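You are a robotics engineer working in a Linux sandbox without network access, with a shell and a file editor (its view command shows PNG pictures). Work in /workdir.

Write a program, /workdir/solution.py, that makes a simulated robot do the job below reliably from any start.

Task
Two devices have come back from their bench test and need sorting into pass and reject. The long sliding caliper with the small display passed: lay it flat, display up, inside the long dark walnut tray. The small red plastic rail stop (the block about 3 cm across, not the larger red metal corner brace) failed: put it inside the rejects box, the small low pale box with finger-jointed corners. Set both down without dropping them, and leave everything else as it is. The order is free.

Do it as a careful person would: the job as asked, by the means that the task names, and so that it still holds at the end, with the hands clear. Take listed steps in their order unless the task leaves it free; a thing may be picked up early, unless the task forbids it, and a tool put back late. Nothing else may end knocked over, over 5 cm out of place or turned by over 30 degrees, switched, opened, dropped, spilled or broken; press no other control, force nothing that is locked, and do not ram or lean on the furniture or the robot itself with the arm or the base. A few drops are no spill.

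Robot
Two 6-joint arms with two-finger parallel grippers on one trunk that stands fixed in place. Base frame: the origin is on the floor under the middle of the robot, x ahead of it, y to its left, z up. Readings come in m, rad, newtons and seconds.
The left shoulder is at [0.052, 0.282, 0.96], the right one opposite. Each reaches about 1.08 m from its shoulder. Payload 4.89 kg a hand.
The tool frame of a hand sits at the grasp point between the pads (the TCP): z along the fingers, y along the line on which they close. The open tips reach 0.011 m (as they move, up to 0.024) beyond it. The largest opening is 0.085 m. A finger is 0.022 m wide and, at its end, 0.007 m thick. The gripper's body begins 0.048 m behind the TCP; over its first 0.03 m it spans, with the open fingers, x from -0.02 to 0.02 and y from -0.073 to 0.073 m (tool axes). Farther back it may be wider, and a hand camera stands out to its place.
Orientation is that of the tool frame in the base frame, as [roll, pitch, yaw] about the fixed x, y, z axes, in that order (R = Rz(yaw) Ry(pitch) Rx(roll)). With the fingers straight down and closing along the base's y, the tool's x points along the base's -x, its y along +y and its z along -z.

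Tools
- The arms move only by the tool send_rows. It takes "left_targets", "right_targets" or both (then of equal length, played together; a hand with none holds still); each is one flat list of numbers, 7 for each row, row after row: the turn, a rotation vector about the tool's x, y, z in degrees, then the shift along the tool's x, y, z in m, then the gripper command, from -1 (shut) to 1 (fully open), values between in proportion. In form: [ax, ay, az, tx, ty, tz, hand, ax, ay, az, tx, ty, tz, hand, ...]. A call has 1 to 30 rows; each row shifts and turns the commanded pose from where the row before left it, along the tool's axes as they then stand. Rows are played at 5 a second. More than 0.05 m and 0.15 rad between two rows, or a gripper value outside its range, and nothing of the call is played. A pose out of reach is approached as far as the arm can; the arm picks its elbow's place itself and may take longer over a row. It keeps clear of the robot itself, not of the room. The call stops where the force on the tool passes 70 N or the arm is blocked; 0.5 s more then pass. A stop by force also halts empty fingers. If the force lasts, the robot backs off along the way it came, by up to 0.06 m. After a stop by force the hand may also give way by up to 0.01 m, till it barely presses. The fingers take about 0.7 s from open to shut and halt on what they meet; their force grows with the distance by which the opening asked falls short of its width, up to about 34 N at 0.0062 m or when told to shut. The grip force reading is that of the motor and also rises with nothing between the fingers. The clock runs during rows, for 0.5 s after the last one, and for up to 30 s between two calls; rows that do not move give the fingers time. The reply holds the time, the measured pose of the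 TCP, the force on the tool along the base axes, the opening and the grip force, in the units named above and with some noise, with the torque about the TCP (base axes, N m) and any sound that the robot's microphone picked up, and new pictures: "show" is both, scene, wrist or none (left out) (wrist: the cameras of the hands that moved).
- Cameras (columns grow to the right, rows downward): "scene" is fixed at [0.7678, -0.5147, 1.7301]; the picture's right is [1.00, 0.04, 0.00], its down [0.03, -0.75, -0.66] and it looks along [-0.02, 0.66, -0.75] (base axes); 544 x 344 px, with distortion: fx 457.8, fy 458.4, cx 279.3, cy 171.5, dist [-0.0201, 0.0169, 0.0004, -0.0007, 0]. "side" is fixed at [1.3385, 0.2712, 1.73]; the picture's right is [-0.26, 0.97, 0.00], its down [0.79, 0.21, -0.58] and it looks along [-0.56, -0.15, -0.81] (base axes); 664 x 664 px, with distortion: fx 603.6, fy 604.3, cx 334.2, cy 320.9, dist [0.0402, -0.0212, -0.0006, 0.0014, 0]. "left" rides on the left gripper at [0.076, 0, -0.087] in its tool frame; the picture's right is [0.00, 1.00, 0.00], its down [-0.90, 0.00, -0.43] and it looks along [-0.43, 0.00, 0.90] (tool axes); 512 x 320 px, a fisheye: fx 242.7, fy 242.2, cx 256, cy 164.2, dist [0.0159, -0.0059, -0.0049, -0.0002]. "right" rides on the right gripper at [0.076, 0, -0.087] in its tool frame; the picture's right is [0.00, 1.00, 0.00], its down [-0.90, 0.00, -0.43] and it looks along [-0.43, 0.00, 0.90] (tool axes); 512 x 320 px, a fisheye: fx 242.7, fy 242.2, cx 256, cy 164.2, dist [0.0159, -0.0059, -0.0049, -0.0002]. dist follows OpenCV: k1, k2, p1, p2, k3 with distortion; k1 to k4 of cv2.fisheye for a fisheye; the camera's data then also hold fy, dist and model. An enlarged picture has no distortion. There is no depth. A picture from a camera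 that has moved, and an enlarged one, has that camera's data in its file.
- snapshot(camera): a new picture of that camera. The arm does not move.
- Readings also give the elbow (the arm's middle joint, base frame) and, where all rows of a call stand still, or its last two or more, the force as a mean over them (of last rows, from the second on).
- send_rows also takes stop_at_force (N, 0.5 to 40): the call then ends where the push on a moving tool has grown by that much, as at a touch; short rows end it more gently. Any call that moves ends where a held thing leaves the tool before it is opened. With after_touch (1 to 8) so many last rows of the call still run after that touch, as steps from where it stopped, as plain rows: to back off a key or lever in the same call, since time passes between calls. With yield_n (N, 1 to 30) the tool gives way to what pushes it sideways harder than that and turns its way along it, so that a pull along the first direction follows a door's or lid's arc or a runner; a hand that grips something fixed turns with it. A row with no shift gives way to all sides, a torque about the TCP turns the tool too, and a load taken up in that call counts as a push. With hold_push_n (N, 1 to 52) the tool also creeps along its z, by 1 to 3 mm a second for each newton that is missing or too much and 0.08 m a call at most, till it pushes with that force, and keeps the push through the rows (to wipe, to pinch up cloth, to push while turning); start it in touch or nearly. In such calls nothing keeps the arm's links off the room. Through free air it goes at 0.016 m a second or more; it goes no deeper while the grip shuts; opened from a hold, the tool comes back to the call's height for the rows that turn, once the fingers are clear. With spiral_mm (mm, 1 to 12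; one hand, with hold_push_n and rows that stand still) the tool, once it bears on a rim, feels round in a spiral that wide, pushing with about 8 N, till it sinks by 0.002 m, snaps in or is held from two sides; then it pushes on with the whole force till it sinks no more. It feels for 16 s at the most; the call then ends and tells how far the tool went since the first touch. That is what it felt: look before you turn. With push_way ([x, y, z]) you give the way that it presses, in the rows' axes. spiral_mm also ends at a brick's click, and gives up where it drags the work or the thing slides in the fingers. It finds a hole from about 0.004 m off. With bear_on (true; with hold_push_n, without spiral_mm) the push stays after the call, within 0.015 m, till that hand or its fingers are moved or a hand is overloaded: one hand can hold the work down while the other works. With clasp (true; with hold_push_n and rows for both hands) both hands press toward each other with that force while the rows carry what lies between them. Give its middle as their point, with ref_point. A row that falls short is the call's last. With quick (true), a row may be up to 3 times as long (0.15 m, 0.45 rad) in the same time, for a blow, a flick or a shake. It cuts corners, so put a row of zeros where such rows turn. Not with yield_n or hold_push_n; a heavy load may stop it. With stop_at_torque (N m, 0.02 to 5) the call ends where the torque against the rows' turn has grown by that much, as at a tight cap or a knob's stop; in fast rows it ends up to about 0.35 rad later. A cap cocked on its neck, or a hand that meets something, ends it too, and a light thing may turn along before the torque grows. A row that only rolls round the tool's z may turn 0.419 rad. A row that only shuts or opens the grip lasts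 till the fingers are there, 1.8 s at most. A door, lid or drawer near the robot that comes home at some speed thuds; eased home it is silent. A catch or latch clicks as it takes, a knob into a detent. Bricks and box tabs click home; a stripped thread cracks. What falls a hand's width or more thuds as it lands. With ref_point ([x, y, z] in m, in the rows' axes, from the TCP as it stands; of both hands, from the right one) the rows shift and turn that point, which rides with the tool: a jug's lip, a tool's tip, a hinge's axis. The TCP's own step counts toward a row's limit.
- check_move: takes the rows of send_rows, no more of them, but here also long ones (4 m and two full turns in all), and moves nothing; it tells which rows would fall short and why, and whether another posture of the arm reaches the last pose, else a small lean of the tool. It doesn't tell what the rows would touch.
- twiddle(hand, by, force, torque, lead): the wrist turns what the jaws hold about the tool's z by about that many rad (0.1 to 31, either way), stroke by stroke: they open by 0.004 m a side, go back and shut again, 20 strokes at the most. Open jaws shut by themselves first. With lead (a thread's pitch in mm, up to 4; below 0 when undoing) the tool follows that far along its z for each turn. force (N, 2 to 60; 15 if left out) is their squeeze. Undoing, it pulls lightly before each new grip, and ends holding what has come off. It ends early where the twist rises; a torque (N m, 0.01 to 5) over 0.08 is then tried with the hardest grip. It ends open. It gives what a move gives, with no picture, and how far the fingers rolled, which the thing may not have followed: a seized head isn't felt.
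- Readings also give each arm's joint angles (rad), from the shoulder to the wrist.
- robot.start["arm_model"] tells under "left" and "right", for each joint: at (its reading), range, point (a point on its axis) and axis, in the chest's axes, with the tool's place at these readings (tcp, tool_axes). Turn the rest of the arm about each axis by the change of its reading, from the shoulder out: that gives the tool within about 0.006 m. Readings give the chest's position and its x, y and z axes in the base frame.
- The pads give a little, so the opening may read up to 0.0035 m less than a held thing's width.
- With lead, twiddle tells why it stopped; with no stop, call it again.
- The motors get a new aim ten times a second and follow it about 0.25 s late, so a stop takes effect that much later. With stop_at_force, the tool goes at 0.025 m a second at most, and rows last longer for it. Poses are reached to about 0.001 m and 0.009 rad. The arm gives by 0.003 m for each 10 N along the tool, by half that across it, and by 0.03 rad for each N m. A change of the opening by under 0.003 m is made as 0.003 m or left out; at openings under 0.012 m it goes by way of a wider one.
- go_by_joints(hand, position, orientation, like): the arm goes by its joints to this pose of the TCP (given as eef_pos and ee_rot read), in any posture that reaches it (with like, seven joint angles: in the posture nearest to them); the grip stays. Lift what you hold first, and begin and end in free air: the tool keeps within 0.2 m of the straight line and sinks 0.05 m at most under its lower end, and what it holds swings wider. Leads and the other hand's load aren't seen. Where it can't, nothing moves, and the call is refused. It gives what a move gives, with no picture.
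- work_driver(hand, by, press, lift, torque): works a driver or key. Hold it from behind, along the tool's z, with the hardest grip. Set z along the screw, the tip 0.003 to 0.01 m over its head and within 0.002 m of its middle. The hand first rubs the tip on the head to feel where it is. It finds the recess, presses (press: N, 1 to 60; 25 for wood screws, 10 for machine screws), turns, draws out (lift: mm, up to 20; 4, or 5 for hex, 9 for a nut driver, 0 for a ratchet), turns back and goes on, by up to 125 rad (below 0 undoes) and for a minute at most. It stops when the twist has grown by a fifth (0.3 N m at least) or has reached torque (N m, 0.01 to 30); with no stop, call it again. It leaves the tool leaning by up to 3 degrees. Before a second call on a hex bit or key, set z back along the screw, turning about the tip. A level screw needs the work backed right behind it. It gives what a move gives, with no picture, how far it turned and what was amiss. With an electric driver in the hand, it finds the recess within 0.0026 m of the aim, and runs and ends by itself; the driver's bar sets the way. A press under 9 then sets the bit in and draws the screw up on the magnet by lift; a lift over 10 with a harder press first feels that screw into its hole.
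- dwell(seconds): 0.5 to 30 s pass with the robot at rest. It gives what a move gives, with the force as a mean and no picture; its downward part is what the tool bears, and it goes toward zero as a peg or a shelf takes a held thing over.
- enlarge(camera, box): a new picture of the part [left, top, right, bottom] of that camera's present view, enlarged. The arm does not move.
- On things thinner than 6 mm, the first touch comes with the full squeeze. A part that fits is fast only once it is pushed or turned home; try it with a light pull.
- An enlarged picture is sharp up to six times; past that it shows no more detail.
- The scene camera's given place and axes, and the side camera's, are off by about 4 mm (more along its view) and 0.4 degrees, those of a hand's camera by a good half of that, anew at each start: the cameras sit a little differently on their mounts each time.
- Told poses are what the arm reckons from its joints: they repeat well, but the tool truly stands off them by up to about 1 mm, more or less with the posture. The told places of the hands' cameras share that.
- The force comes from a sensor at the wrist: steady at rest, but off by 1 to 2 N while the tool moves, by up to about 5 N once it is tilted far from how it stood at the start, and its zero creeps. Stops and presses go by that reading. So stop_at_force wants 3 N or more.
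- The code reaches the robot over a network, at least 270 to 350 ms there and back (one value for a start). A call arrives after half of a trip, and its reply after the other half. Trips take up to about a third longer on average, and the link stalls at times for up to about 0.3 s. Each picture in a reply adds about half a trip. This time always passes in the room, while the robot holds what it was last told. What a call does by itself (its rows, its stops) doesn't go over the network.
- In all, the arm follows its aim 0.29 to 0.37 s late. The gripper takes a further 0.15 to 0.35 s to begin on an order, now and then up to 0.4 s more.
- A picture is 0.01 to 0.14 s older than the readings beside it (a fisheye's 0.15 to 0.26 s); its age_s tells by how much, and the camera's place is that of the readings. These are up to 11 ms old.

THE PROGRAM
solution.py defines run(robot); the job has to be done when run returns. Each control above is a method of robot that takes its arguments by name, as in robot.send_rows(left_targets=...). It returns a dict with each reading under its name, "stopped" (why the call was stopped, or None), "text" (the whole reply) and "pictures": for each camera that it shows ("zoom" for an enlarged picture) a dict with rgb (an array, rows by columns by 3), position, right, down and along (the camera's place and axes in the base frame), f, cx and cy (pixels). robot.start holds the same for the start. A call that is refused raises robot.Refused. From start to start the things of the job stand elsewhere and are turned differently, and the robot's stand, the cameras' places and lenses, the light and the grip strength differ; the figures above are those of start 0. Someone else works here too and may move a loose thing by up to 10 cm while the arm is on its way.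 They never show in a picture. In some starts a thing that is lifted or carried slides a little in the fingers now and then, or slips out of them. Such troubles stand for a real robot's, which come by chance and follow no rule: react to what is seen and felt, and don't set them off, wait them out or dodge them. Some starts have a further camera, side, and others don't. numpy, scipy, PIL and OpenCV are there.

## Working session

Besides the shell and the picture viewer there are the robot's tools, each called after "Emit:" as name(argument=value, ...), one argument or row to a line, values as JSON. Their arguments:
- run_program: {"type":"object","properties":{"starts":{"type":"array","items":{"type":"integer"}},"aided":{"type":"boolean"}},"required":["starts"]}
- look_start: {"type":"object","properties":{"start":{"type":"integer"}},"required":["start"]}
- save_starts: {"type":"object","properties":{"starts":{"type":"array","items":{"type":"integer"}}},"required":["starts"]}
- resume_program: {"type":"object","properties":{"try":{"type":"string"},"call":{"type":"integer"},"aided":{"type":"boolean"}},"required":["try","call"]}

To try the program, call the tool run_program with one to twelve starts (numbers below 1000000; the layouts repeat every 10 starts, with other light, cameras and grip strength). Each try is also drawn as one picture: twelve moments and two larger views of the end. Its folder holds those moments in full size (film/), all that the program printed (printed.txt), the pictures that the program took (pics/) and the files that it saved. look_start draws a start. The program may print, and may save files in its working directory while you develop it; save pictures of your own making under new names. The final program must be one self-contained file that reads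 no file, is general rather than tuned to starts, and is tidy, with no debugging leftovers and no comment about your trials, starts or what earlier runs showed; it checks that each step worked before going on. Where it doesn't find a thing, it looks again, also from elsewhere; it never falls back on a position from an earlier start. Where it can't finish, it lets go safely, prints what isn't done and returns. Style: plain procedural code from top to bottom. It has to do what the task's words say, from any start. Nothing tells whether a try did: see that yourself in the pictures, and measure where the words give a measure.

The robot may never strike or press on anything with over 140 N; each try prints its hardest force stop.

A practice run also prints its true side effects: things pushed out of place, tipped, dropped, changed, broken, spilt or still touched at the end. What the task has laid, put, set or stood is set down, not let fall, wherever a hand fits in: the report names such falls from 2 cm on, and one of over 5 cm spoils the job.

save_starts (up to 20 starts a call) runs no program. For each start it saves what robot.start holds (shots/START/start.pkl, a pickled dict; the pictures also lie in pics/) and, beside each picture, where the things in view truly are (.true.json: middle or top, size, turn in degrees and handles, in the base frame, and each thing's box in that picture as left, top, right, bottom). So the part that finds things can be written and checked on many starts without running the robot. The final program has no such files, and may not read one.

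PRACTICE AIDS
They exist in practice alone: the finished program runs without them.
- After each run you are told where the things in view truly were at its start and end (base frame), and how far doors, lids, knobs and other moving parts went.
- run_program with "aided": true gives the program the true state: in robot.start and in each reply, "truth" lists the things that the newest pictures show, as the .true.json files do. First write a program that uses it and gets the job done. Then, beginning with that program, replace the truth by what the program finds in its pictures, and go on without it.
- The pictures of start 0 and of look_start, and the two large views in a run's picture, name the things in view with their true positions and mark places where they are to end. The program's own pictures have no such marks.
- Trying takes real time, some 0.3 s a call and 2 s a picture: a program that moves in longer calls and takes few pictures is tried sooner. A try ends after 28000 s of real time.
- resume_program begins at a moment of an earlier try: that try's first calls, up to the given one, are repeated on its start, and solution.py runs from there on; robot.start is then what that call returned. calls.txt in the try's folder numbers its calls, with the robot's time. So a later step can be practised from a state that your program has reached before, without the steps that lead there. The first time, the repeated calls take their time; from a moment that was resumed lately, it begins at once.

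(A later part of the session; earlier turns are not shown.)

```bash
cd /workdir; cat src/c_survey.py src/d_arm.py
```

```text
# ---------------------------------------------------------------- the red stop

def red_blobs(view, level):
    """Rays through each red patch that has a strong core and lies wholly within the view."""
    red = cv2.GaussianBlur(np.nan_to_num(view["red"]), (3, 3), 0)
    rim = cv2.dilate(np.isnan(view["red"]).astype(np.uint8), np.ones((5, 5)), borderValue=1) > 0
    mask = cv2.morphologyEx((red > level).astype(np.uint8), cv2.MORPH_OPEN, np.ones((3, 3)))
    count, labels = cv2.connectedComponents(mask)
    strong = np.bincount(labels[red > 0.55], minlength=count)
    strong[labels[rim]] = 0
    return [rays(view, cv2.convexHull(np.argwhere(labels == k)[:, ::-1].astype(np.int32)))
            for k in range(1, count) if strong[k] >= 6]


def spot_stops(view):
    """Where red patches of the stop's size would stand on the bench."""
    spots = []
    for ways in red_blobs(view, RED_LEVELS[-1]):
        way = (ways.min(0) + ways.max(0)) / 2
        length = (BENCH + 0.015 - view["position"][2]) / min(way[2], -0.2)
        if 0.022 < 2 * length * np.linalg.norm(ways - way, axis=1).max() < 0.062:
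            spots.append(view["position"] + length * way)
    return spots


def silhouette_planes(views, near, level):
    """Planes (normal, offset) through the cameras that touch the red patch round near."""
    planes = []
    for view in views:
        aim = near - view["position"]
        ways = [blob for blob in red_blobs(view, level)
                if np.linalg.norm(blob.mean(0) * np.linalg.norm(aim) - aim) < 0.025]
        if ways:
            ways = np.vstack(ways)
            first = np.cross(aim, [1, 0, 0])
            first, second = [v / np.linalg.norm(v) for v in (first, np.cross(aim, first))]
            for angle in np.linspace(0, 2 * np.pi, 24, endpoint=False):
                side = np.cos(angle) * first + np.sin(angle) * second
                normal = side - (ways @ side / (ways @ aim)).max() * aim
                planes.append(np.r_[normal, normal @ view["position"]] / np.linalg.norm(normal))
    return np.array(planes).reshape(-1, 4)


def fit_stop(views, near, z):
    """Fit the stop, lying on any side on a surface at z, to its silhouettes round near.

    Gives (misfit in m, place, its point sets as it lies); the misfit is 1 if no view shows it.
    """
    parts = [part - [0, 0, 0.015] for part in block_points("stop")]
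    hull = ConvexHull(np.vstack(parts))
    yaws = np.radians(np.arange(0, 360, 2))
    best = 1, None, None
    for level in RED_LEVELS:
        planes = silhouette_planes(views, near, level)
        flat = planes[:, :2]
        for face in np.unique(hull.equations.round(4), axis=0) if len(planes) else []:
            lying = Rotation.align_vectors([-UP], [face[:3]])[0].as_matrix()
            corners = hull.points[hull.vertices] @ lying.T - face[3] * UP
            reach = (planes[:, :3] @ turn(yaws) @ corners.T).max(2) - 0.0005
            wanted = planes[:, 3] - planes[:, 2] * z - reach
            miss = np.zeros_like(wanted)
            for _ in range(4):
                weighted = flat.T / (miss[:, None] + 0.0005)
                xy = np.linalg.solve(weighted @ flat, weighted @ wanted[..., None])[..., 0]
                miss = abs(xy @ flat.T - wanted)
            misfits = miss.mean(1) + 0.0003 * (lying[2, 2] < 0.99)
            k = misfits.argmin()
            if misfits[k] < best[0]:
                best = misfits[k], np.r_[xy[k], z, yaws[k]], [part @ lying.T - face[3] * UP for part in parts]
    return best


# ---------------------------------------------------------------- calibration and heights

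def texture(view, centre, cells, step, z):
    """A plan view with even local contrast, and where it is valid."""
    light = plan_view(view, "light", centre, cells, step, z)
    valid = np.isfinite(light)
    light[~valid] = 0
    detail = (light - cv2.blur(light, (7, 7))) * cv2.erode(valid.astype(np.uint8), np.ones((7, 7)))
    detail /= np.sqrt(cv2.blur(detail ** 2, (7, 7)) + 0.015 ** 2)
    return detail, cv2.erode(valid.astype(np.uint8), np.ones((9, 9)))


def calibrate(views, centre):
    """The turn and shift of a hand camera on its mount that make its views of the bench agree."""
    cells, step = 200, 0.0015
    plans = [texture(view, centre, cells, step, BENCH) for view in views]
    greys = [np.clip(128 + 70 * cv2.GaussianBlur(plan, (0, 0), 1), 0, 255).astype(np.uint8)
             for plan, _ in plans]
    pairs = []
    for a, b in itertools.combinations(range(len(views)), 2):
        both = cv2.erode(plans[a][1] & plans[b][1], np.ones((13, 13)))
        here = cv2.goodFeaturesToTrack(greys[a], 200, 0.01, 10, mask=both, blockSize=9)
        if here is None:
            continue
        there, tracked, error = cv2.calcOpticalFlowPyrLK(greys[a], greys[b], here, None, maxLevel=2)
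        back = cv2.calcOpticalFlowPyrLK(greys[b], greys[a], there, None, maxLevel=2)[0]
        good = ((tracked > 0) & (error < 22) & (np.linalg.norm(back - here, axis=2) < 0.5)).ravel()
        pair = []
        for view, spots in ((views[a], here), (views[b], there)):
            points = np.c_[centre[:2] + step * (spots[good, 0, ::-1] - cells), np.full(good.sum(), BENCH)]
            pair.append((view, (points - view["position"]) @ view["axes"]))
        pairs.append(pair)

    def landing(view, ways, mount):
        eye = view["position"] + view["axes"] @ mount[3:6]
        ways = ways @ (view["axes"] @ Rotation.from_rotvec(mount[:3]).as_matrix()).T
        return eye[:2] + ways[:, :2] * (BENCH - eye[2]) / ways[:, 2:]

    def misfit(mount):
        gaps = [(landing(*a, mount) - landing(*b, mount)).ravel() / 0.0004 for a, b in pairs]
        return np.concatenate(gaps + [mount[:3] / 0.004, mount[3:] / 0.002])

    mount = np.zeros(6)
    for scale in (6, 2, 1):
        mount = least_squares(misfit, mount, loss="cauchy", f_scale=scale, x_scale=0.001).x
    return mount


def measure_heights(views, centre):
    """For each map cell, the height at which the views agree on what they see there."""
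    best = np.zeros((2 * MAP_CELLS + 1,) * 2, np.float32)
    heights = np.full_like(best, BENCH)
    for z in BENCH + np.arange(0, 0.22, 0.003):
        plans = [texture(view, centre, MAP_CELLS, MAP_STEP, z) for view in views]
        count = sum(valid for _, valid in plans).astype(np.float32)
        details = [detail * valid for detail, valid in plans]
        energy = cv2.blur(sum(detail ** 2 for detail in details), (7, 7))
        common = cv2.blur(sum(details) ** 2, (7, 7)) - energy
        agreement = common / (np.maximum(count - 1, 1) * (energy + 0.1 * count + 1e-6))
        agreement *= np.clip((count - 1) / (count + 0.5), 0, 1) * (count >= 3)
        heights[agreement > best] = z
        best = np.maximum(best, agreement)
    sure = best > 0.4
    layer = np.where(sure, heights, 0).astype(np.float32)
    company = sum(cv2.blur((abs(layer - z) < 0.009).astype(np.float32), (11, 11)) * (abs(layer - z) <= 0.003)
                  for z in BENCH + np.arange(0.0015, 0.22, 0.006))
    return np.where(sure & (company > 0.25), heights, BENCH)


# ---------------------------------------------------------------- the arm and the gripper

def tool_axes(pose):
    lean = Rotation.from_rotvec(np.concatenate([pose[..., 4:], 0 * pose[..., :1]], -1))
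    return lean.as_matrix() @ turn(pose[..., 3]) @ np.diag([-1.0, 1.0, -1.0])


def tool_pose(position, axes):
    way = axes[..., 2]
    lean = np.cross(-UP, way) / np.sinc(np.arccos(np.clip(-way[..., 2:], -1, 1)) / np.pi)
    upright = Rotation.from_rotvec(-lean).as_matrix() @ axes
    yaw = np.arctan2(-upright[..., 1, 0], -upright[..., 0, 0])
    return np.concatenate([position, yaw[..., None], lean[..., :2]], -1)


def pose_now(state):
    reading, hand = state["reading"], state["hand"]
    axes = Rotation.from_euler("xyz", reading[hand + "_ee_rot"]).as_matrix()
    return tool_pose(np.array(reading[hand + "_eef_pos"]), axes)


def raised(pose, height):
    return pose + np.multiply.outer(height, [0, 0, 1, 0, 0, 0])


def bearing(state, point):
    """The direction of a point from the working arm's base."""
    way = point[..., :2] - state["bases"][state["hand"]][:2]
    return np.arctan2(way[..., 1], way[..., 0])


def distance(state, point):
    return np.linalg.norm(point[..., :2] - state["bases"][state["hand"]][:2], axis=-1)


def overreach(state, poses):
    """How far poses lie beyond the working arm's comfortable stretch; below 0 within it."""
    offset = WRIST_OFFSET if state["hand"] == "left" else -WRIST_OFFSET
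    way = tool_axes(poses)[..., 2]
    wrist = poses[..., :3] - WRIST_TO_TCP * way - state["bases"][state["hand"]]
    heading = (np.arctan2(wrist[..., 1], wrist[..., 0])
               + np.arcsin(np.clip(offset / np.hypot(wrist[..., 0], wrist[..., 1]), -1, 1)))
    across = turn(heading)[..., 1]
    link = np.cross(way, across)
    link *= WRIST_LINK / np.linalg.norm(link, axis=-1, keepdims=True)
    return np.linalg.norm(wrist - link + offset * across, axis=-1) - STRETCH


def attainable(state, poses):
    roll = poses[..., 3] - bearing(state, poses)
    return (overreach(state, poses) < 0) & (abs(roll) < 2.5) & (abs(poses[..., 3]) < 2.9)


def pulled_in(state, poses):
    """The poses, drawn level toward the arm's base until they are in reach."""
    poses = np.array(poses, float)
    for _ in range(4):
        excess = np.maximum(overreach(state, poses), 0)
        poses[..., :3] -= 1.1 * excess[..., None] * turn(bearing(state, poses))[..., 0]
    return poses


def line(start, end, count=12):
    return start + np.linspace(0, 1, count)[:, None] * (end - start)


def tip_reach(opening):
    """How far the fingertips stand beyond the TCP."""
    return np.sqrt(0.0575 ** 2 - (opening / 2 - 0.0055) ** 2) - 0.033


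def prism(outline, x0, x1):
    """Points on the skin of an outline [(y, z), ...] that is drawn out from x0 to x1."""
    outline = np.array(outline)
    rim = np.vstack([line(a, b, 2 + int(np.linalg.norm(b - a) / 0.007))[1:]
                     for a, b in zip(outline, np.roll(outline, 1, 0))])
    return np.array([(x, y, z) for x in np.linspace(x0, x1, 2 + int((x1 - x0) / 0.009)) for y, z in rim])


def gripper_parts(opening):
    """Point sets in the tool frame: the fingers and the palm, then what lies behind them."""
    y, tip = opening / 2, tip_reach(opening)
    swing = np.arccos((y - 0.0055) / 0.0575) - 0.99
    knuckle_y, knuckle_z = 0.0306 + 0.0317 * np.cos(swing), -0.0835 + 0.0317 * np.sin(swing)
    pad = prism([(y, tip), (y + .007, tip), (y + .013, tip - .007), (y + .013, tip - .038),
                 (y, tip - .038)], -.011, .011)
    links = prism([(y, tip - .038), (y + .013, tip - .036), (y + .029, tip - .044),
                   (y + .032, tip - .051), (knuckle_y + .006, knuckle_z + .002),
                   (knuckle_y + .003, knuckle_z - .006), (.015, -.08)], -.0145, .0145)
    palm = prism([(0, -.048), (0.6 * y + .016, -.046), (.043, -.083), (0, -.1)], -.02, .02)
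    barrel = np.array([(.04 * np.cos(a), .04 * np.sin(a), z) for a in np.arange(24) * np.pi / 12
                       for z in (-.1, -.12, -.145, -.17, -.2)])
    behind = [(-.017, -.083), (.017, -.083), (.017, -.118), (-.017, -.118)]
    return ([part * [1, side, 1] for part in (pad, links, palm) for side in (1, -1)]
            + [barrel, prism(behind, -.056, -.034), prism(behind, .062, .097)])


def block_points(name):
    """Point sets, one for each block of a thing, in its own frame."""
    return [prism([(y0, 0), (y1, 0), (y1, top), (y0, top)], x0, x1) for x0, x1, y0, y1, top in BLOCKS[name]]


def send(state, rows, **options):
    """Play rows with the present grip; True if nothing stopped them."""
    grip = float(np.clip(state["opening"][state["hand"]] * 2 / WIDE_OPEN - 1, -1, 1))
    for first in range(0, len(rows), 30):
        targets = [float(value) for row in rows[first:first + 30] for value in (*row, grip)]
        state["reading"] = state["robot"].send_rows(**{state["hand"] + "_targets": targets}, **options)
        if state["reading"]["stopped"]:
            return False
    return True


def follow(state, path, step=0.035, **options):
    """Move along a path of poses, easing in and out; True if the tool got to its end."""
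    path = np.vstack([pose_now(state), path])
    legs = np.diff(path, axis=0)
    effort = np.maximum(np.linalg.norm(legs[:, :3], axis=1) / step,
                        (abs(legs[:, 3]) + np.linalg.norm(legs[:, 4:], axis=1)) / min(0.14, 8 * step))
    marks = np.r_[0, np.cumsum(effort + 1e-6)]
    pace = np.ones(int(marks[-1]) + 3)
    pace[[0, -1, 1, -2]] = 0.3, 0.3, 0.7, 0.7
    done = marks[-1] * np.r_[0, np.cumsum(pace)] / max(pace.sum(), 1e-6)
    poses = np.stack([np.interp(done, marks, column) for column in path.T], 1)
    axes = tool_axes(poses)
    turns = Rotation.from_matrix(axes[:-1].transpose(0, 2, 1) @ axes[1:]).as_rotvec(degrees=True)
    shifts = np.einsum("nij,ni->nj", axes[:-1], np.diff(poses[:, :3], axis=0))
    if not send(state, np.vstack([np.c_[turns, shifts], np.zeros((1, 6))]), **options):
        return False
    miss = pose_now(state) - path[-1]
    return np.linalg.norm(miss[:3]) < 0.004 and np.linalg.norm(miss[3:]) < 0.04


def set_opening(state, opening):
    state["opening"][state["hand"]] = opening
    send(state, np.zeros((4, 6)))


def rise(state, z, **options):
    """Go up to the height z, straight as far as the arm reaches."""
    here = pose_now(state)
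    if here[2] > z - 0.003:
        return True
    return follow(state, pulled_in(state, line(here, raised(here, z - here[2])))[1:], **options)


def travel(state, pose, opening=WIDE_OPEN):
    """Take the empty hand to a pose, passing over everything on the bench."""
    rise(state, HIGH, step=0.025)
    state["opening"][state["hand"]] = opening
    above = raised(pose, max(HIGH - pose[2], 0))
    arrived = follow(state, pulled_in(state, line(pose_now(state), above))[1:], 0.045)
    if arrived and pose[2] < HIGH - 0.003:
        arrived = follow(state, pulled_in(state, line(above, pose))[1:], 0.02, stop_at_force=6)
    return arrived


def rest(state):
    """Draw the working hand back from the bench, out of the other's way."""
    pose = state["homes"][state["hand"]].copy()
    base = state["bases"][state["hand"]]
    pose[:2] = base[:2] + (pose[:2] - base[:2]) * min(1, 0.4 / np.linalg.norm(pose[:2] - base[:2]))
    pose[2] = max(pose[2], HIGH + 0.04)
    if np.linalg.norm(pose_now(state)[:3] - pose[:3]) > 0.01:
        travel(state, pose)
```

```bash
cd /workdir; cat src/e_look.py src/f_plan.py
```

```text
# ---------------------------------------------------------------- looking with the hand

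def hand_view(state, picture, pose):
    """A hand camera's picture, with the gripper and its load blanked out."""
    view = prepare(picture, state["mounts"].get(state["hand"]))
    hidden = np.zeros(view["light"].shape, np.uint8)
    for part in gripper_parts(state["reading"][state["hand"] + "_opening"])[:6] + state["load"]:
        pixels = project(view, pose[:3] + part @ tool_axes(pose).T)
        pixels = pixels[pixels[:, 0] > -5000].astype(np.int32)
        if len(pixels):
            hull = cv2.convexHull(pixels)
            cv2.fillConvexPoly(hidden, hull, 1)
            cv2.polylines(hidden, [hull], True, 1, int(0.06 * view["f"]))
    for channel in ("light", "pale", "blue", "red"):
        view[channel][hidden > 0] = np.nan
    return view


def snapshot(state):
    return state["robot"].snapshot(camera=state["hand"])["pictures"][state["hand"]], pose_now(state)


def survey(state, spot):
    """Look at a spot from many sides; gives the views, with the camera calibrated by them."""
    heading = bearing(state, spot)
    ahead, left = turn(heading)[:2, :2].T
    lowest = HIGH + 0.01 * (state["surveys"] % 3)
    state["surveys"] += 1
    shots = []
    for forward, aside, height, yaw, lean in SURVEY:
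        pose = np.r_[spot[:2] + forward * ahead + aside * left, lowest + height, heading + yaw, -lean * left]
        travel(state, pulled_in(state, pose))
        shots.append(snapshot(state))
    if state["hand"] not in state["mounts"]:
        state["mounts"][state["hand"]] = calibrate([hand_view(state, *shot) for shot in shots], spot)
    return [hand_view(state, *shot) for shot in shots]


def to_base(place, points):
    return place[:3] + points @ turn(place[3]).T


def to_own(place, points):
    return (points - place[:3]) @ turn(place[3])


def solid(state, name):
    """A thing's point sets where it was last seen."""
    return [to_base(state["places"][name], part) for part in state["shapes"][name]]


def within(state, container, points):
    """Whether all the points lie between a container's walls."""
    return (container in state["places"]
            and (abs(to_own(state["places"][container], points))[..., :2] < INSIDE[container][:2]).all())


def support(state, point):
    """The height of the floor or bench under a point."""
    return BENCH + sum(INSIDE[name][2] for name in INSIDE if within(state, name, point))


def raster(centre, parts):
    """A height map of point sets, each taken as a level-topped block."""
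    heights = np.full((2 * MAP_CELLS + 1,) * 2, BENCH, np.float32)
    for part in sorted(parts, key=lambda part: part[:, 2].max()):
        cells = np.rint((part[:, 1::-1] - centre[1::-1]) / MAP_STEP).astype(np.int32) + MAP_CELLS
        cv2.fillConvexPoly(heights, cv2.convexHull(cells), float(part[:, 2].max()))
    return heights


def note_outline(state, name, views, spot):
    """Note where the views show the tray, the box or the caliper."""
    for z in (BENCH, BENCH + INSIDE["tray"][2]) if name == "caliper" else (BENCH,):
        score, place = find_outline(name, views, spot, SWEEP[name], z)
        if name == "caliper" and support(state, place[:3]) != z:
            place[2] = support(state, place[:3])
            score, place = refine_outline(name, views, place)
        print("   survey", name, round(score, 2), place.round(4))  # DEV
        if score > SURE[name]:
            state["places"][name] = place
            return


def note_stop(state, views, spot):
    """Note where most of the views show a red thing of the stop's shape."""
    spots = [found for view in views for found in spot_stops(view)
             if np.linalg.norm(found[:2] - spot[:2]) < SWEEP["stop"]]
    groups = [[other for other in spots if np.linalg.norm(other - found) < 0.02] for found in spots]
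    group = max(groups, key=len, default=[])
    if len(group) >= 2:
        near = np.mean(group, 0)
        z = support(state, near)
        misfit, place, parts = fit_stop(views, near, z)
        print("   survey stop", len(group), round(misfit, 4), place.round(4))  # DEV
        if misfit < 0.003 or (place is not None and z > BENCH):
            state["places"]["stop"], state["shapes"]["stop"] = place, parts


def explore(state, spot):
    """Survey a spot; note the things there and a height map of whatever else stands about."""
    views = survey(state, spot)
    places = state["places"]
    for name in SWEEP:
        if name in places and np.linalg.norm(places[name][:2] - spot[:2]) < SWEEP[name] - 0.02:
            del places[name]
        if name == "stop":
            note_stop(state, views, spot)
        else:
            note_outline(state, name, views, spot)
    heights = measure_heights(views, spot)
    known = raster(spot, [np.vstack(solid(state, name)) + (name == "box") * UP for name in places])
    heights[heights < cv2.dilate(known, np.ones((13, 13))) + 0.015] = BENCH
    for z in BENCH + np.arange(0.19, 0, -0.02):
        _, labels, sizes, _ = cv2.connectedComponentsWithStats((heights > z).astype(np.uint8))
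        heights[sizes[labels, cv2.CC_STAT_AREA] < 120] = BENCH
    state["clutter"] = spot, cv2.morphologyEx(heights, cv2.MORPH_CLOSE, np.ones((15, 15)))


def glance(state, camera):
    """Rough spots of the box, the caliper and the stop, from a fixed camera."""
    view = prepare(state["robot"].snapshot(camera=camera)["pictures"][camera])
    middle = view["position"] + view["axes"][:, 2] * (BENCH - view["position"][2]) / view["axes"][2, 2]
    spots = {"box": find_outline("box", [view], middle, 0.55, BENCH)[1][:3]}
    score, place = find_outline("caliper", [view], spots["box"], 0.35, BENCH)
    if score > SURE["caliper"]:
        spots["caliper"] = place[:3]
    reds = [spot for spot in spot_stops(view)
            if min(np.linalg.norm((spot - base)[:2]) for base in state["bases"].values()) < 1]
    if reds:
        spots["stop"] = min(reds, key=lambda spot: np.linalg.norm(spot - spots["box"]))
    return spots


def look_closely(state, name):
    """Correct a thing's place by a picture from where the hand is; False if it isn't there."""
    picture, pose = snapshot(state)
    view = hand_view(state, picture, pose)
    place = state["places"][name]
    if name == "stop":
        near = np.vstack(solid(state, name)).mean(0)
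        half = 0.055 * view["f"] / np.linalg.norm(near - view["position"])
        pixel = project(view, near)
        box = np.clip(np.r_[pixel - half, pixel + half], 0, 2 * view["light"].shape[::-1]).astype(int)
        if min(box[2:] - box[:2]) < half:
            return False
        zoom = state["robot"].enlarge(camera=state["hand"], box=box.tolist())["pictures"]["zoom"]
        misfit, place, parts = fit_stop([hand_view(state, zoom, pose)], near, place[2])
        print("   close stop", round(misfit, 4), place)  # DEV
        if misfit > 0.0012:
            return False
        state["shapes"][name] = parts
    else:
        score, place = refine_outline(name, [view], place)
        print("   close", name, round(score, 2), place.round(4))  # DEV
        if score < SURE[name]:
            return False
    state["places"][name] = place
    return True


# ---------------------------------------------------------------- planning

def obstacle_field(state, handled):
    """The distance, up to 3 cm, to all but the bench and the handled thing, on a grid in space."""
    centre, clutter = state["clutter"]
    parts = [part for name in state["places"] if name != handled for part in solid(state, name)]
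    heights = np.maximum(clutter, raster(centre, parts))
    flat = MAP_STEP * np.array([cv2.distanceTransform((heights < z + 0.001).astype(np.uint8), cv2.DIST_L2, 5)
                                for z in BENCH + LEVEL_STEP * np.arange(LEVELS)])
    flat = np.minimum(flat, 0.03) ** 2
    squares = flat.copy()
    for k in range(1, 11):
        np.minimum(squares[k:], flat[:-k] + ((k - 0.5) * LEVEL_STEP) ** 2, out=squares[k:])
    return centre, np.sqrt(squares)


def gap_at(field, points):
    centre, gaps = field
    cells = (points - [centre[0], centre[1], BENCH]) / [MAP_STEP, MAP_STEP, LEVEL_STEP]
    cells = np.clip(cells + [MAP_CELLS + .5, MAP_CELLS + .5, .5], 0, [2 * MAP_CELLS, 2 * MAP_CELLS, LEVELS - 1])
    i, j, level = np.moveaxis(cells.astype(int), -1, 0)
    return gaps[level, i, j]


def clearance(field, points, poses):
    """The least gap that points of the tool frame leave at each pose."""
    return gap_at(field, poses[..., None, :3] + points @ tool_axes(poses).swapaxes(-1, -2)).min(-1)


def shaft_clearance(state, field, points, poses):
    """The least gap on the last stretch of the way down to each pose."""
    return np.min([clearance(field, points, pulled_in(state, raised(poses, height)))
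                   for height in (0, 0.03, 0.06)], 0)


def grips(state, name):
    """Ways to grip a thing, in the form of CALIPER_GRIPS."""
    if name == "caliper":
        return CALIPER_GRIPS
    found = []
    for square, skew in itertools.product((0, np.pi / 2), SKEWS):
        points = np.vstack(state["shapes"][name]) @ turn(square + skew)
        middle = (points.min(0) + points.max(0)) / 2
        middle[0] = (middle[0] + points[points[:, 2] > 0.01, 0].mean()) / 2
        x, y, _ = turn(square + skew) @ middle
        found.append((x, y, 0.003, square + skew, np.ptp(points[:, 1]), 0.035 * abs(skew)))
    return found


def in_tool_frame(parts, pose):
    return [(part - pose[:3]) @ tool_axes(pose) for part in parts]


def plan_drop(state, field, grasp, width, load, container):
    """The best pose in which to set down a load that was taken up in grasp, as (score, pose)."""
    place = state["places"][container]
    body = np.vstack(load + gripper_parts(width)[:2])
    points = np.vstack(load + gripper_parts(width + SPARE_OPENING))
    grid = np.array(list(itertools.product(np.linspace(-1, 1, 9), np.linspace(-1, 1, 7))))
    best = -1, None
    for tilt in TILTS[container]:
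        tipping = Rotation.from_rotvec(-tilt * turn(bearing(state, place))[:, 1]).as_matrix()
        for spin in place[3] - grasp[3] + np.radians(np.arange(0, 360, 10)):
            axes = tipping @ turn(spin) @ tool_axes(grasp)
            extent = body @ axes.T @ turn(place[3])
            low, high = extent.min(0), extent.max(0)
            room = INSIDE[container][:2] - (high - low)[:2] / 2 - 0.007
            if room.min() < 0:
                continue
            spots = np.c_[grid * room - (low + high)[:2] / 2, np.full(len(grid), INSIDE[container][2] - low[2])]
            poses = tool_pose(to_base(place, spots), np.tile(axes, (len(grid), 1, 1)))
            poses = poses[attainable(state, raised(poses, 0.015))]
            poses = poses[clearance(field, points[::6], poses) >= 0.004] if len(poses) else poses
            if len(poses):
                gaps = shaft_clearance(state, field, points, poses)
                scores = (gaps - 0.012 * tilt - 0.002 * abs(poses[:, 3] - grasp[3])
                          - 0.02 * (distance(state, poses) - distance(state, place)) - (gaps < 0.004))
                for blocked in state["blocked"]:
                    scores -= 0.02 * (np.linalg.norm(poses[:, :2] - blocked[:2], axis=1) < 0.015)
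                if scores.max() > max(best[0], -0.5):
                    best = scores.max(), poses[scores.argmax()]
        if best[0] > 0.006:
            break
    return best


def plan_carry(state, field, points, start, end):
    """The lowest way up, across and down that keeps the points clear, as three paths; or None."""
    for z in np.arange(max(start[2], end[2]) + 0.02, HIGH + 0.02, 0.01):
        corners = [start, raised(start, z - start[2]), raised(end, z - end[2]), end]
        up, across, down = [pulled_in(state, line(*corners[k:k + 2], 30)) for k in range(3)]
        gaps = [clearance(field, points, path) for path in (up, down[::-1])]
        below = clearance(field, points, raised(across, -0.03 * min(len(state["blocked"]), 2)))
        if below.min() > 0.02 and all(gap.min() >= min(gap[0] - 0.003, 0.004) for gap in gaps):
            return up, across, down
    return None


def plan_transfer(state, name, container):
    """The best way to take a thing and carry it into its container, as (width, paths); or None."""
    field = obstacle_field(state, name)
    place, here = state["places"][name], pose_now(state)
    options = []
    for (x, y, tips, yaw, width, handicap), flip, lean in itertools.product(grips(state, name), (0, np.pi), LEANS):
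        yaw = (place[3] + yaw + flip + np.pi) % (2 * np.pi) - np.pi
        pose = np.r_[to_base(place, np.array([x, y, tips + 0.006 + 0.011 * abs(lean)])), yaw, lean * turn(yaw)[:2, 1]]
        pose[:3] -= (tip_reach(width) - 0.006) * tool_axes(pose)[:, 2]
        gap = shaft_clearance(state, field, np.vstack(gripper_parts(width + SPARE_OPENING)), pose)
        if gap > 0.003 and attainable(state, raised(pose, 0.015)):
            eye = raised(pose, HOVER)[:3] + tool_axes(pose) @ [0.076, 0, -0.087]
            sight = gap_at(field, line(eye, place[:3] + 0.01 * UP, 40)).min()
            options.append((min(gap, 0.012) + 0.4 * min(sight, 0.012) - 0.012 * abs(lean) - handicap
                            - 0.001 * abs(yaw - here[3]), pose, width))
    best = -1, None
    for score, pose, width in sorted(options, key=lambda option: -option[0]):
        if score + 0.011 < best[0]:
            break
        load = in_tool_frame(solid(state, name), pose)
        ease, drop = plan_drop(state, field, pose, width, load, container)
        score += min(ease, 0.011)
        if drop is not None and score > best[0]:
            paths = plan_carry(state, field, np.vstack(load + gripper_parts(width)), pose, drop)
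            if paths:
                best = score, (width, paths)
    return best[1]
```

```bash
cd /workdir; cat src/g_job.py; cat rec.py; cat hook.py; cat brief.py; ls runs
```

```text
# ---------------------------------------------------------------- the job

def take_hand(state, hand):
    """Work on with this hand, the other one drawn back."""
    state["hand"] = "left" if hand == "right" else "right"
    rest(state)
    state["hand"] = hand


def seek(state, name, container):
    """Survey until a thing and its container are both seen, from elsewhere if need be."""
    places = state["places"]
    cameras = [camera for camera in ("scene", "side") if camera in state["robot"].start["pictures"]]
    for attempt, offset in enumerate(LOOKOUTS):
        rough = {known: place[:3] for known, place in places.items()}
        lost = name not in places or container not in places
        if lost:
            rest(state)
            rough = {**glance(state, cameras[attempt % len(cameras)]), **rough}
        ends = np.array([rough[known] for known in (name, container) if known in rough] or [rough["box"]])
        hands = sorted(state["bases"], key=lambda hand: distance({**state, "hand": hand}, ends).max())
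        take_hand(state, hands[state["far_hand"]])
        spot = ends.mean(0)
        spot += lost * turn(bearing(state, spot))[:, :2] @ offset
        explore(state, spot)
        if name in places and container in places:
            if np.linalg.norm((places[name] + places[container])[:2] / 2 - spot[:2]) < 0.15:
                return True
    return False


def stowed(state, name, container):
    """Whether the thing was last seen between the container's walls."""
    points = np.vstack(solid(state, name))
    return within(state, container, points.mean(0) if name == "stop" else points)


def approach(state, name, container):
    """Hover over a thing until a close look bears the plan out; gives that plan, or None."""
    for attempt in range(4):
        plan = plan_transfer(state, name, container)
        if plan is None:
            print("   no plan")  # DEV
            state["far_hand"] = not state["far_hand"]
            return None
        width, (up, _, _) = plan
        print("   plan", up[0].round(4), width)  # DEV
        hover = pulled_in(state, raised(up[0], HOVER))
        miss = pose_now(state) - hover
        if np.linalg.norm(miss[:3]) < 0.03 and np.linalg.norm(miss[3:]) < 0.3:
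            state["opening"][state["hand"]] = width + SPARE_OPENING
            return plan if follow(state, [hover], 0.01, stop_at_force=6) else None
        if not (travel(state, hover, width + SPARE_OPENING) and look_closely(state, name)):
            return None
    return None


def opening_now(state):
    return state["reading"][state["hand"] + "_opening"]


def holding(state):
    return opening_now(state) > 0.004


def take(state, name, width, grasp):
    """Come down on a grasp and close the fingers; True if they hold the thing."""
    follow(state, pulled_in(state, line(pose_now(state), grasp))[1:], 0.003, stop_at_force=4)
    print("   at grasp", (pose_now(state) - grasp).round(4))  # DEV
    if np.linalg.norm((pose_now(state) - grasp)[:3]) > 0.003:
        return False
    set_opening(state, 0)
    print("   gripped", opening_now(state), state["reading"][state["hand"] + "_ft_force"])  # DEV
    state["load"] = in_tool_frame(solid(state, name), grasp)
    return 0.62 * width < opening_now(state) < width + 0.005


def set_down(state, path):
    """Lower the load along a path until it bears on something; True if that is at the path's end."""
    end = path[-1]
    above = np.vstack([path[path[:, 2] > end[2] + 0.015], raised(end, 0.015)])
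    follow(state, above, 0.005, stop_at_force=5)
    if holding(state):
        here = pose_now(state)
        follow(state, [raised(here, end[2] - 0.015 - here[2])], 0.0015, stop_at_force=3)
    print("   set down", (pose_now(state) - end).round(4), state["reading"][state["hand"] + "_ft_force"])  # DEV
    return holding(state) and np.linalg.norm((pose_now(state) - end)[:3]) < 0.016


def still_there(state, container):
    """Whether the box, which is light and leaves little room, stands where it was seen."""
    if container != "box":
        return True
    before = np.vstack(solid(state, container))
    return look_closely(state, container) and abs(np.vstack(solid(state, container)) - before).max() < 0.007


def carry(state, container, paths):
    """Take the load into its container till it rests there; failing that, back the way it came."""
    up, across, down = paths
    print("   drop", down[-1].round(4), "via", across[0, 2])  # DEV
    moved = all(follow(state, path[1:], 0.005, stop_at_force=6) and holding(state) for path in (up, across))
    print("   leg", moved, opening_now(state), state["reading"][state["hand"] + "_ft_force"])  # DEV
    if moved and still_there(state, container) and set_down(state, down):
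        return True
    if holding(state):
        print("   PUT BACK")  # DEV
        state["blocked"].append(down[-1])
        route = np.vstack(paths)
        set_down(state, route[np.linalg.norm((route - pose_now(state))[:, :3], axis=1).argmin()::-1])
    return False


def let_go(state, name, width, grasp):
    """Open the fingers a little and draw them up clear, noting where the thing is left."""
    pose, place = pose_now(state), state["places"][name]
    left = pose[:3] + tool_axes(pose) @ in_tool_frame([place[:3]], grasp)[0]
    state["places"][name] = np.r_[left[:2], support(state, left), place[3] + pose[3] - grasp[3]]
    state["load"] = []
    set_opening(state, width + SPARE_OPENING)
    rise(state, pose[2] + 0.07, step=0.005, stop_at_force=8)


def confirm(state, name, container):
    """Look down into a container; True if the thing lies in it."""
    places = state["places"]
    if name not in places or container not in places:
        return False
    heading = bearing(state, places[name])
    travel(state, pulled_in(state, np.r_[places[name][:2] + 0.02 * turn(heading)[:2, 0], HIGH, heading, 0, 0]))
    if not look_closely(state, container):
        return False
    if name == "caliper":
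        return look_closely(state, name) and stowed(state, name, container)
    view = hand_view(state, *snapshot(state))
    ways = [blob.mean(0) for blob in red_blobs(view, RED_LEVELS[-1])]
    return any(within(state, container, view["position"] + way * (BENCH + 0.02 - view["position"][2]) / way[2])
               for way in ways)


def put_away(state, name, container):
    """Bring a thing into its container; True once it is seen there."""
    state["far_hand"], state["blocked"] = False, []
    for _ in range(6):
        if not seek(state, name, container):
            return False
        if stowed(state, name, container):
            return True
        plan = approach(state, name, container)
        if plan:
            width, paths = plan
            placed = take(state, name, width, paths[0][0]) and carry(state, container, paths)
            let_go(state, name, width, paths[0][0])
            if placed and confirm(state, name, container):
                return True
    return False


def run(robot):
    state = {"robot": robot, "reading": robot.start, "bases": {}, "homes": {}, "mounts": {}, "opening": {},
             "load": [], "surveys": 0, "places": {}, "shapes": {name: block_points(name) for name in BLOCKS}}
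    for hand in ("left", "right"):
        state["hand"] = hand
        state["bases"][hand] = np.add(robot.start["chest position"], robot.start["arm_model"][hand]["point"][0])
        state["homes"][hand] = pose_now(state)
        state["opening"][hand] = WIDE_OPEN
    for name, container in JOBS:
        put_away(state, name, container)
        print("JOB", name, state["reading"]["t"])  # DEV
    for name, container in JOBS[::-1]:
        if not (confirm(state, name, container) or put_away(state, name, container)):
            print(f"Not done: the {name} is not in the {container}.")
    rest(state)


# ==== development recorder
import pickle as _pk, time as _tm
_NAMES=("red rail stop","caliper","finger-jointed box","walnut tray","caliper slider")
class _Rec:
    def __init__(s, robot): s.r=robot; s.start=robot.start; s.Refused=robot.Refused; s.log=[('start',{},robot.start)]; s.T={}; s.see(robot.start)
    def see(s,o):
        for t in o.get('truth',None) or []:
            if t['name'] in _NAMES and 'top' not in t:
                c=t.get('centre',t.get('top')) if 'now' not in t else [t['now']]
                v=np.r_[c,t.get('yaw',0)/1000,t.get('tilt',0)/1000]
                if t['name'] not in s.T or abs(v-s.T[t['name']]).max()>0.0015:
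                    if t['name'] in s.T: print('  [truth call %d]'%(len(s.log)-1),t['name'],c,t.get('yaw'),t.get('tilt'))
                    s.T[t['name']]=v
    def __getattr__(s, n):
        f=getattr(s.r,n)
        def g(**kw):
            o=f(**kw); s.log.append((n,kw,o)); s.see(o)
            if o.get('stopped'): print('  [call %d t=%.1f] stopped:'%(len(s.log)-1,o.get('t',-1)),o['stopped'][:110])
            for l in o.get('text','').split('\n'):
                if any(w in l for w in ('sound','heard','thud','short','click')): print('  [call %d]'%(len(s.log)-1),l[:200])
            return o
        return g
_run=run
import builtins as _b
_F=[]
def print(*a,**k):
    if not _F: _F.append(open('dev.txt','w'))
    _b.print(*a,file=_F[0],flush=True)
    if str(a[0]).startswith(('Not','JOB')): _b.print(*a)
_explore=explore
_MAPS=[]
def explore(state,spot):
    _explore(state,spot); _MAPS.append((state['hand'],state['mounts'][state['hand']],state['clutter'][0],state['clutter'][1].astype(np.float16),dict(state['places'])))
def run(robot):
    np.set_printoptions(suppress=True,linewidth=170)
    r=_Rec(robot)
    try: _run(r)
    finally: _pk.dump(r.log,open('log.pkl','wb')); _pk.dump(_MAPS,open('maps.pkl','wb'))
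_carry=carry
_SEEN=set()
def carry(state,container,paths):
    if container not in _SEEN:
        _SEEN.add(container)
        key=int(round(abs(state['robot'].start['left_eef_pos'][0])*1e4))%4
        up,across,down=paths
        part=[up[up[:,2]<up[0,2]+0.03],up[up[:,2]<up[0,2]+0.07],np.vstack([up,across[:15]]),np.vstack([up,across[:27]])][key]
        follow(state,part[1:],0.01); print('  SLIP',key,pose_now(state).round(3))
        set_opening(state,opening_now(state)+0.014); set_opening(state,0)
        return False
    return _carry(state,container,paths)
import sys,re
for d in sys.argv[1:]:
    out=[]
    for l in open(d+'/dev.txt'):
        w=l.split()
        if w[0] in('survey','close'): out.append(f"{w[0][0]}{w[1][:3]} {w[3] if w[:2]==['survey','stop'] else w[2]}")
        elif w[0]=='gripped': out.append('G'+w[1])
        elif w[0]=='set': out.append('SD '+re.findall(r'-?\d+\.\d*',l)[2])
        elif w[0]=='drop': out.append('via %.3f'%float(w[-1]))
        elif w[0]=='[truth':
            if not any(o.startswith('G') for o in out[-9:]): out.append('<'+' '.join(w[3:])+'>')
        elif w[0]=='leg':
            if w[1]!='True': out.append(l.strip()[:40])
        elif w[0]=='[call' and 'changed by as much' in l: out.append('touch')
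        elif w[0] in('plan','at'): pass
        else: out.append(l.strip()[:100])
    print(d.split('/')[-1],'|'.join(out))
002_start0
003_start4
004_start0
006_start0
006_start2
006_start5
006_start9
007_start0
008_start1
008_start2
008_start3
008_start4
008_start5
008_start6
008_start7
008_start8
008_start9
009_start10
009_start11
009_start12
009_start13
009_start14
009_start15
009_start16
009_start17
009_start18
009_start19
010_start13
010_start19
010_start7
011_start0
011_start1
011_start16
011_start24
011_start30
011_start4
011_start5
011_start8
```

```bash
cd /workdir; python3 brief.py runs/011_*; ls runs/011_start1 runs/011_start1/film; cat runs/011_start1/dev.txt
```

```text
011_start0 stra 0.29|sbox 0.41|scal 0.47|ssto 0.0012|<red rail stop [0.764, -0.092, 0.875] -46.0 0>|csto 1|stra 0.31|sbox 0.42|scal 0.47|ssto 0.0011|csto 0.0004|G0.032|SLIP 3 [ 0.897  0.029  0.976  1.386 -0.07  -0.168]|stra 0.35|sbox 0.42|scal 0.45|ssto 0.0015|JOB stop 181.6|stra 0.34|sbox 0.45|scal 0.39|ssto 0.0011|ccal 0.41|G0.0526|SLIP 3 [ 0.794  0.244  1.047  1.575  0.005 -0.   ]|[call 93] heard: thud|stra 0.34|sbox 0.47|scal 0.56|ssto 0.0015|JOB caliper 306.4|ctra 0.41|ccal 0.58|cbox 0.42
011_start1 stra 0.32|sbox 0.48|scal 0.47|ssto 0.0015|csto 0.0006|G0.0281|SLIP 0 [ 0.634 -0.036  0.915  2.134  0.101  0.062]|stra 0.32|sbox 0.49|scal 0.47|ssto 0.0012|csto 0.0007|G0.032|via 0.978|cbox 0.5|touch|SD 0.0004|cbox 0.5|JOB stop 209.5|stra 0.34|sbox 0.52|scal 0.39|ssto 0.0022|ccal 0.44|G0.0524|SLIP 0 [ 0.795  0.053  0.918  1.61  -0.126 -0.001]|stra 0.33|sbox 0.5|scal 0.36|ssto 0.0022|ccal 0.46|G0.052|via 1.047|touch|SD -0.0013|ctra 0.44|ccal 0.58|JOB caliper 406.1|ctra 0.43|ccal 0.58|cbox 0.5
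011_start16 stra 0.3|sbox 0.44|scal 0.53|ssto 0.0011|csto 0.0004|G0.028|SLIP 1 [0.705 0.094 0.959 2.086 0.208 0.122]|stra 0.3|sbox 0.44|scal 0.53|ssto 0.0017|csto 0.0008|G0.028|via 0.974|cbox 0.48|touch|SD 0.0005|cbox 0.49|JOB stop 204.6|stra 0.36|sbox 0.52|scal 0.39|ssto 0.0026|ccal 0.59|G0.0525|SLIP 1 [0.795 0.099 0.956 1.589 0.122 0.004]|[call 92] heard: thud|stra 0.36|sbox 0.53|scal 0.44|ssto 0.0025|ccal 0.6|G0.0522|via 1.047|touch|SD -0.0003|ctra 0.4|ccal 0.56|JOB caliper 401.4|ctra 0.4|ccal 0.57|cbox 0.44
011_start24 stra 0.29|sbox 0.44|scal 0.49|ssto 0.0017|csto 0.0005|G0.028|SLIP 0 [ 0.766 -0.05   0.918  0.7    0.077 -0.091]|stra 0.32|sbox 0.39|scal 0.53|ssto 0.0008|csto 0.0004|G0.028|via 0.975|cbox 0.47|touch|SD 0.0003|cbox 0.37|JOB stop 193.6|stra 0.36|sbox 0.53|scal 0.36|ssto 0.0035|ccal 0.58|G0.0524|SLIP 0 [ 0.796  0.099  0.918  1.577  0.119 -0.001]|stra 0.36|sbox 0.54|scal 0.39|ssto 0.0032|ccal 0.57|G0.0524|via 1.047|touch|SD 0.0005|ctra 0.39|ccal 0.53|JOB caliper 384.6|ctra 0.4|ccal 0.54|cbox 0.52
011_start30 stra 0.3|sbox 0.44|scal 0.46|ssto 0.0014|csto 0.0005|G0.0319|SLIP 1 [ 0.678 -0.052  0.956  0.77  -0.003 -0.005]|stra 0.31|sbox 0.45|scal 0.47|ssto 0.0015|csto 0.0005|G0.0279|via 0.975|cbox 0.49|touch|SD 0.0006|cbox 0.47|JOB stop 200.5|stra 0.33|sbox 0.52|scal 0.39|ssto 0.0016|ccal 0.41|G0.0528|SLIP 1 [ 0.796  0.105  0.954  1.61  -0.002  0.008]|stra 0.34|sbox 0.52|scal 0.35|ssto 0.0017|ccal 0.44|G0.0528|via 1.048|touch|SD -0.0009|ctra 0.45|ccal 0.58|JOB caliper 390.7|ctra 0.45|ccal 0.58|cbox 0.47
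011_start4 stra 0.33|sbox 0.42|scal 0.53|ssto 0.0013|csto 0.0005|G0.0279|SLIP 2 [ 0.832 -0.022  0.975  0.073  0.038 -0.086]|stra 0.31|sbox 0.48|scal 0.53|ssto 0.0022|JOB stop 115.0|stra 0.36|sbox 0.5|scal 0.4|ssto 0.0017|ccal 0.58|G0.0524|SLIP 2 [0.783 0.183 1.039 1.58  0.127 0.007]|stra 0.36|sbox 0.48|scal 0.09|scal 0.11|ssto 0.0024|stra 0.37|sbox 0.48|scal 0.14|scal 0.14|ssto 0.0018|[call 113 t=331.8] stopped: stopped in row 11 (left hand): the arm was blocked; the commanded pose i|[call 115 t=333.7] stopped: stopped in row 4 (left hand): the arm was blocked; the commanded pose is|[call 117 t=335.8] stopped: stopped in row 5 (left hand): the arm was blocked; the commanded pose is|stra 0.33|sbox 0.12|scal 0.11|scal 0.11|stra 0.31|sbox 0.43|scal 0.12|scal 0.12|ssto 0.0017|stra 0.29|sbox 0.13|scal 0.1|scal 0.12|stra 0.39|sbox 0.18|scal 0.11|scal 0.1|JOB caliper 511.9|stra 0.35|sbox 0.45|scal 0.13|scal 0.11|ssto 0.002|stra 0.37|sbox 0.48|scal 0.14|scal 0.14|ssto 0.002|[call 221 t=666.1] stopped: stopped in row 11 (left hand): the arm was blocked; the commanded pose i|[call 223 t=668.1] stopped: stopped in row 4 (left hand): the arm was blocked; the commanded pose is|[call 225 t=670.0] stopped: stopped in row 4 (left hand): the arm was blocked; the commanded pose is|stra 0.31|sbox 0.12|scal 0.08|scal 0.08|stra 0.35|sbox 0.42|scal 0.12|scal 0.09|ssto 0.0018|stra 0.3|sbox 0.13|scal 0.09|scal 0.12|stra 0.38|sbox 0.19|scal 0.12|scal 0.12|Not done: the caliper is not in the tray.|cbox 0.41
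011_start5 stra 0.33|sbox 0.4|scal 0.52|ssto 0.0007|csto 0.0004|G0.0319|SLIP 2 [ 0.861 -0.074  0.973  0.395  0.092 -0.204]|stra 0.35|sbox 0.37|scal 0.52|ssto 0.0011|csto 0.0007|G0.0319|via 0.974|cbox 0.35|touch|SD 0.0011|cbox 0.42|JOB stop 182.0|stra 0.33|sbox 0.51|scal 0.39|ssto 0.0025|ccal 0.54|G0.0524|SLIP 2 [ 0.8    0.129  1.046  1.578 -0.     0.002]|[call 91] heard: thud|stra 0.34|sbox 0.44|scal 0.14|scal 0.14|ssto 0.0025|stra 0.35|sbox 0.48|scal 0.16|scal 0.16|ssto 0.0023|[call 131 t=377.6] stopped: stopped in row 12 (left hand): the arm was blocked; the commanded pose i|[call 133 t=379.6] stopped: stopped in row 4 (left hand): the arm was blocked; the commanded pose is|[call 135 t=381.5] stopped: stopped in row 3 (left hand): the arm was blocked; the commanded pose is|[call 137 t=383.8] stopped: stopped in row 6 (left hand): the arm was blocked; the commanded pose is|stra 0.33|sbox 0.1|scal 0.09|scal 0.12|stra 0.32|sbox 0.45|scal 0.12|scal 0.11|ssto 0.0033|stra 0.31|sbox 0.15|scal 0.12|scal 0.13|stra 0.34|sbox 0.47|scal 0.12|scal 0.13|ssto 0.0021|JOB caliper 552.4|stra 0.35|sbox 0.44|scal 0.13|scal 0.13|ssto 0.0015|stra 0.37|sbox 0.46|scal 0.15|scal 0.15|ssto 0.0017|[call 239 t=707.5] stopped: stopped in row 12 (left hand): the arm was blocked; the commanded pose i|[call 241 t=709.5] stopped: stopped in row 4 (left hand): the arm was blocked (forearm on something |[call 243 t=711.4] stopped: stopped in row 4 (left hand): the arm was blocked; the commanded pose is|stra 0.35|sbox 0.1|scal 0.06|scal 0.07|stra 0.32|sbox 0.46|scal 0.12|scal 0.12|ssto 0.0033|stra 0.31|sbox 0.17|scal 0.13|scal 0.13|stra 0.39|sbox 0.16|scal 0.14|scal 0.15|Not done: the caliper is not in the tray.|cbox 0.37
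011_start8 stra 0.31|sbox 0.42|scal 0.54|ssto 0.001|csto 0.0005|G0.0281|SLIP 3 [ 0.814 -0.079  0.972  1.517  0.002  0.001]|stra 0.33|sbox 0.46|scal 0.52|ssto 0.0022|JOB stop 121.7|stra 0.35|sbox 0.47|scal 0.36|ssto 0.0028|ccal 0.58|G0.0524|SLIP 3 [ 0.773  0.206  1.047  1.568  0.115 -0.002]|[call 74] heard: thud|stra 0.32|sbox 0.14|scal 0.48|ssto 0.0023|JOB caliper 247.9|ctra 0.38|ccal 0.54|cbox 0.42
runs/011_start1:
calls.txt
dev.txt
film
film.png
log.pkl
maps.pkl
pics
printed.txt
solution.py

runs/011_start1/film:
00_0s.png
01_14s.png
02_54s.png
03_73s.png
04_92s.png
05_111s.png
06_163s.png
07_198s.png
08_234s.png
09_295s.png
10_371s.png
11_418s.png
   survey tray 0.32 [ 0.9097  0.1821  0.86   -0.0021]
   survey box 0.48 [ 0.9357 -0.0079  0.86    0.    ]
   survey caliper 0.47 [0.7952 0.0506 0.86   0.0112]
   survey stop 4 0.0015 [ 0.6351 -0.0353  0.86    5.3058]
   plan [ 0.6352 -0.0356  0.8881  2.1642  0.0995  0.0671] 0.028000000000000004
   close stop 0.0006 [ 0.63391219 -0.03568322  0.86        5.27089434]
   plan [ 0.6341 -0.036   0.8881  2.1293  0.1018  0.0636] 0.028000000000000004
   at grasp [ 0.0004 -0.0006  0.0004 -0.0038  0.0002 -0.0023]
   gripped 0.0281 [-0.1, 0.4, 0.7]
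  [truth call 27] red rail stop [0.633, -0.036, 0.902] -58.0 0
  SLIP 0 [ 0.634 -0.036  0.915  2.134  0.101  0.062]
  [truth call 28] red rail stop [0.633, -0.026, 0.875] -40.0 0
   survey tray 0.32 [0.9085 0.1822 0.86   6.2828]
   survey box 0.49 [ 0.9355 -0.0078  0.86    0.0035]
   survey caliper 0.47 [0.795  0.0507 0.86   0.0112]
   survey stop 4 0.0012 [ 0.6327 -0.0258  0.86    5.5851]
   plan [ 0.6334 -0.0249  0.8877  0.8727  0.0919 -0.0771] 0.03200000000000001
   close stop 0.0007 [ 0.63232632 -0.0252709   0.86        5.58505361]
   plan [ 0.6331 -0.0244  0.8877  0.8727  0.0919 -0.0771] 0.03200000000000001
   at grasp [-0.0006 -0.001   0.0004  0.0038 -0.003   0.0011]
   gripped 0.032 [-0.3, 0.0, 0.4]
   drop [ 0.9508 -0.0039  0.898   1.2381  0.2422 -0.3105] via 0.9779981101766685
  [truth call 56] red rail stop [0.634, -0.024, 0.964] -40.0 0
  [truth call 57] red rail stop [0.778, -0.014, 0.965] -31.0 8
  [truth call 58] red rail stop [0.927, -0.004, 0.966] -22.0 16
  [truth call 59] red rail stop [0.947, -0.006, 0.966] -21.0 17
   leg True 0.032 [-0.9, 0.7, 0.8]
   close box 0.5 [ 0.9385 -0.0088  0.86    0.0035]
  [truth call 61] red rail stop [0.954, -0.002, 0.901] -20.0 17
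  [truth call 62] red rail stop [0.953, -0.003, 0.886] -20.0 17
  [call 62 t=196.1] stopped: stopped in row 15 (right hand): the force on the tool changed by as much as was asked; the commanded pose now 
   set down [-0.0016 -0.0005  0.0004  0.0071  0.0041  0.0001] [-0.7, 0.5, 2.0]
  [truth call 63] red rail stop [0.956, -0.001, 0.88] -19.0 0
   close box 0.5 [ 0.9365 -0.0078  0.86    0.0035]
JOB stop 209.5
   survey tray 0.34 [0.9068 0.1845 0.86   3.1403]
   survey box 0.52 [ 0.9368 -0.0085  0.86    0.0035]
   survey caliper 0.39 [ 0.7953  0.05    0.86   -0.0112]
   survey stop 5 0.0022 [ 0.9566 -0.0031  0.865   5.9341]
   plan [0.7953 0.052  0.8897 1.5596 0.     0.    ] 0.051
   close caliper 0.44 [0.7948 0.0485 0.86   0.0335]
   plan [ 0.7947  0.0523  0.8909  1.6043 -0.1199 -0.004 ] 0.051
   at grasp [ 0.0008 -0.001   0.0009 -0.0035  0.0011 -0.0031]
   gripped 0.0524 [1.1, -0.1, -0.4]
  [truth call 92] caliper [0.857, 0.04, 0.889] 1.0 1
  SLIP 0 [ 0.795  0.053  0.918  1.61  -0.126 -0.001]
  [truth call 93] caliper [0.855, 0.042, 0.863] 3.0 1
   survey tray 0.33 [0.9118 0.1846 0.86   3.1395]
   survey box 0.5 [ 0.9368 -0.0084  0.86    0.0035]
   survey caliper 0.36 [0.7918 0.0501 0.86   0.0447]
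   survey stop 5 0.0022 [ 0.9567 -0.0032  0.865   5.9341]
   plan [0.7917 0.0521 0.8897 1.6155 0.     0.    ] 0.051
   close caliper 0.46 [0.7908 0.0496 0.86   0.0726]
   plan [0.7907 0.0516 0.8897 1.6434 0.     0.    ] 0.051
   at grasp [ 0.0001 -0.0002 -0.0006 -0.0028  0.0021 -0.0014]
  [truth call 119] caliper [0.853, 0.042, 0.863] 4.0 1
   gripped 0.052 [-0.6, 0.4, 2.3]
   drop [0.8028 0.1957 0.8967 1.7432 0.     0.    ] via 1.0467096466321197
  [truth call 120] caliper [0.854, 0.042, 1.004] 4.0 1
  [truth call 121] caliper [0.854, 0.043, 1.019] 4.0 1
  [truth call 122] caliper [0.866, 0.191, 1.019] 9.0 1
  [truth call 123] caliper [0.866, 0.193, 1.019] 10.0 1
   leg True 0.052 [0.1, -1.1, -1.9]
  [truth call 124] caliper [0.866, 0.192, 0.886] 9.0 1
  [truth call 126] caliper [0.866, 0.192, 0.869] 9.0 1
  [call 126 t=391.9] stopped: stopped in row 15 (left hand): the force on the tool changed by as much as was asked; the commanded pose now l
   set down [ 0.0006 -0.0001 -0.0013 -0.0066 -0.0022  0.0012] [0.3, -0.2, -0.4]
   close tray 0.44 [0.9078 0.1806 0.86   3.1248]
   close caliper 0.58 [0.8032 0.1936 0.867  0.1658]
JOB caliper 406.1
   close tray 0.43 [0.9078 0.1806 0.86   3.1278]
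   close caliper 0.58 [0.8032 0.1936 0.867  0.1658]
   close box 0.5 [ 0.9368 -0.0084  0.86    0.    ]
```

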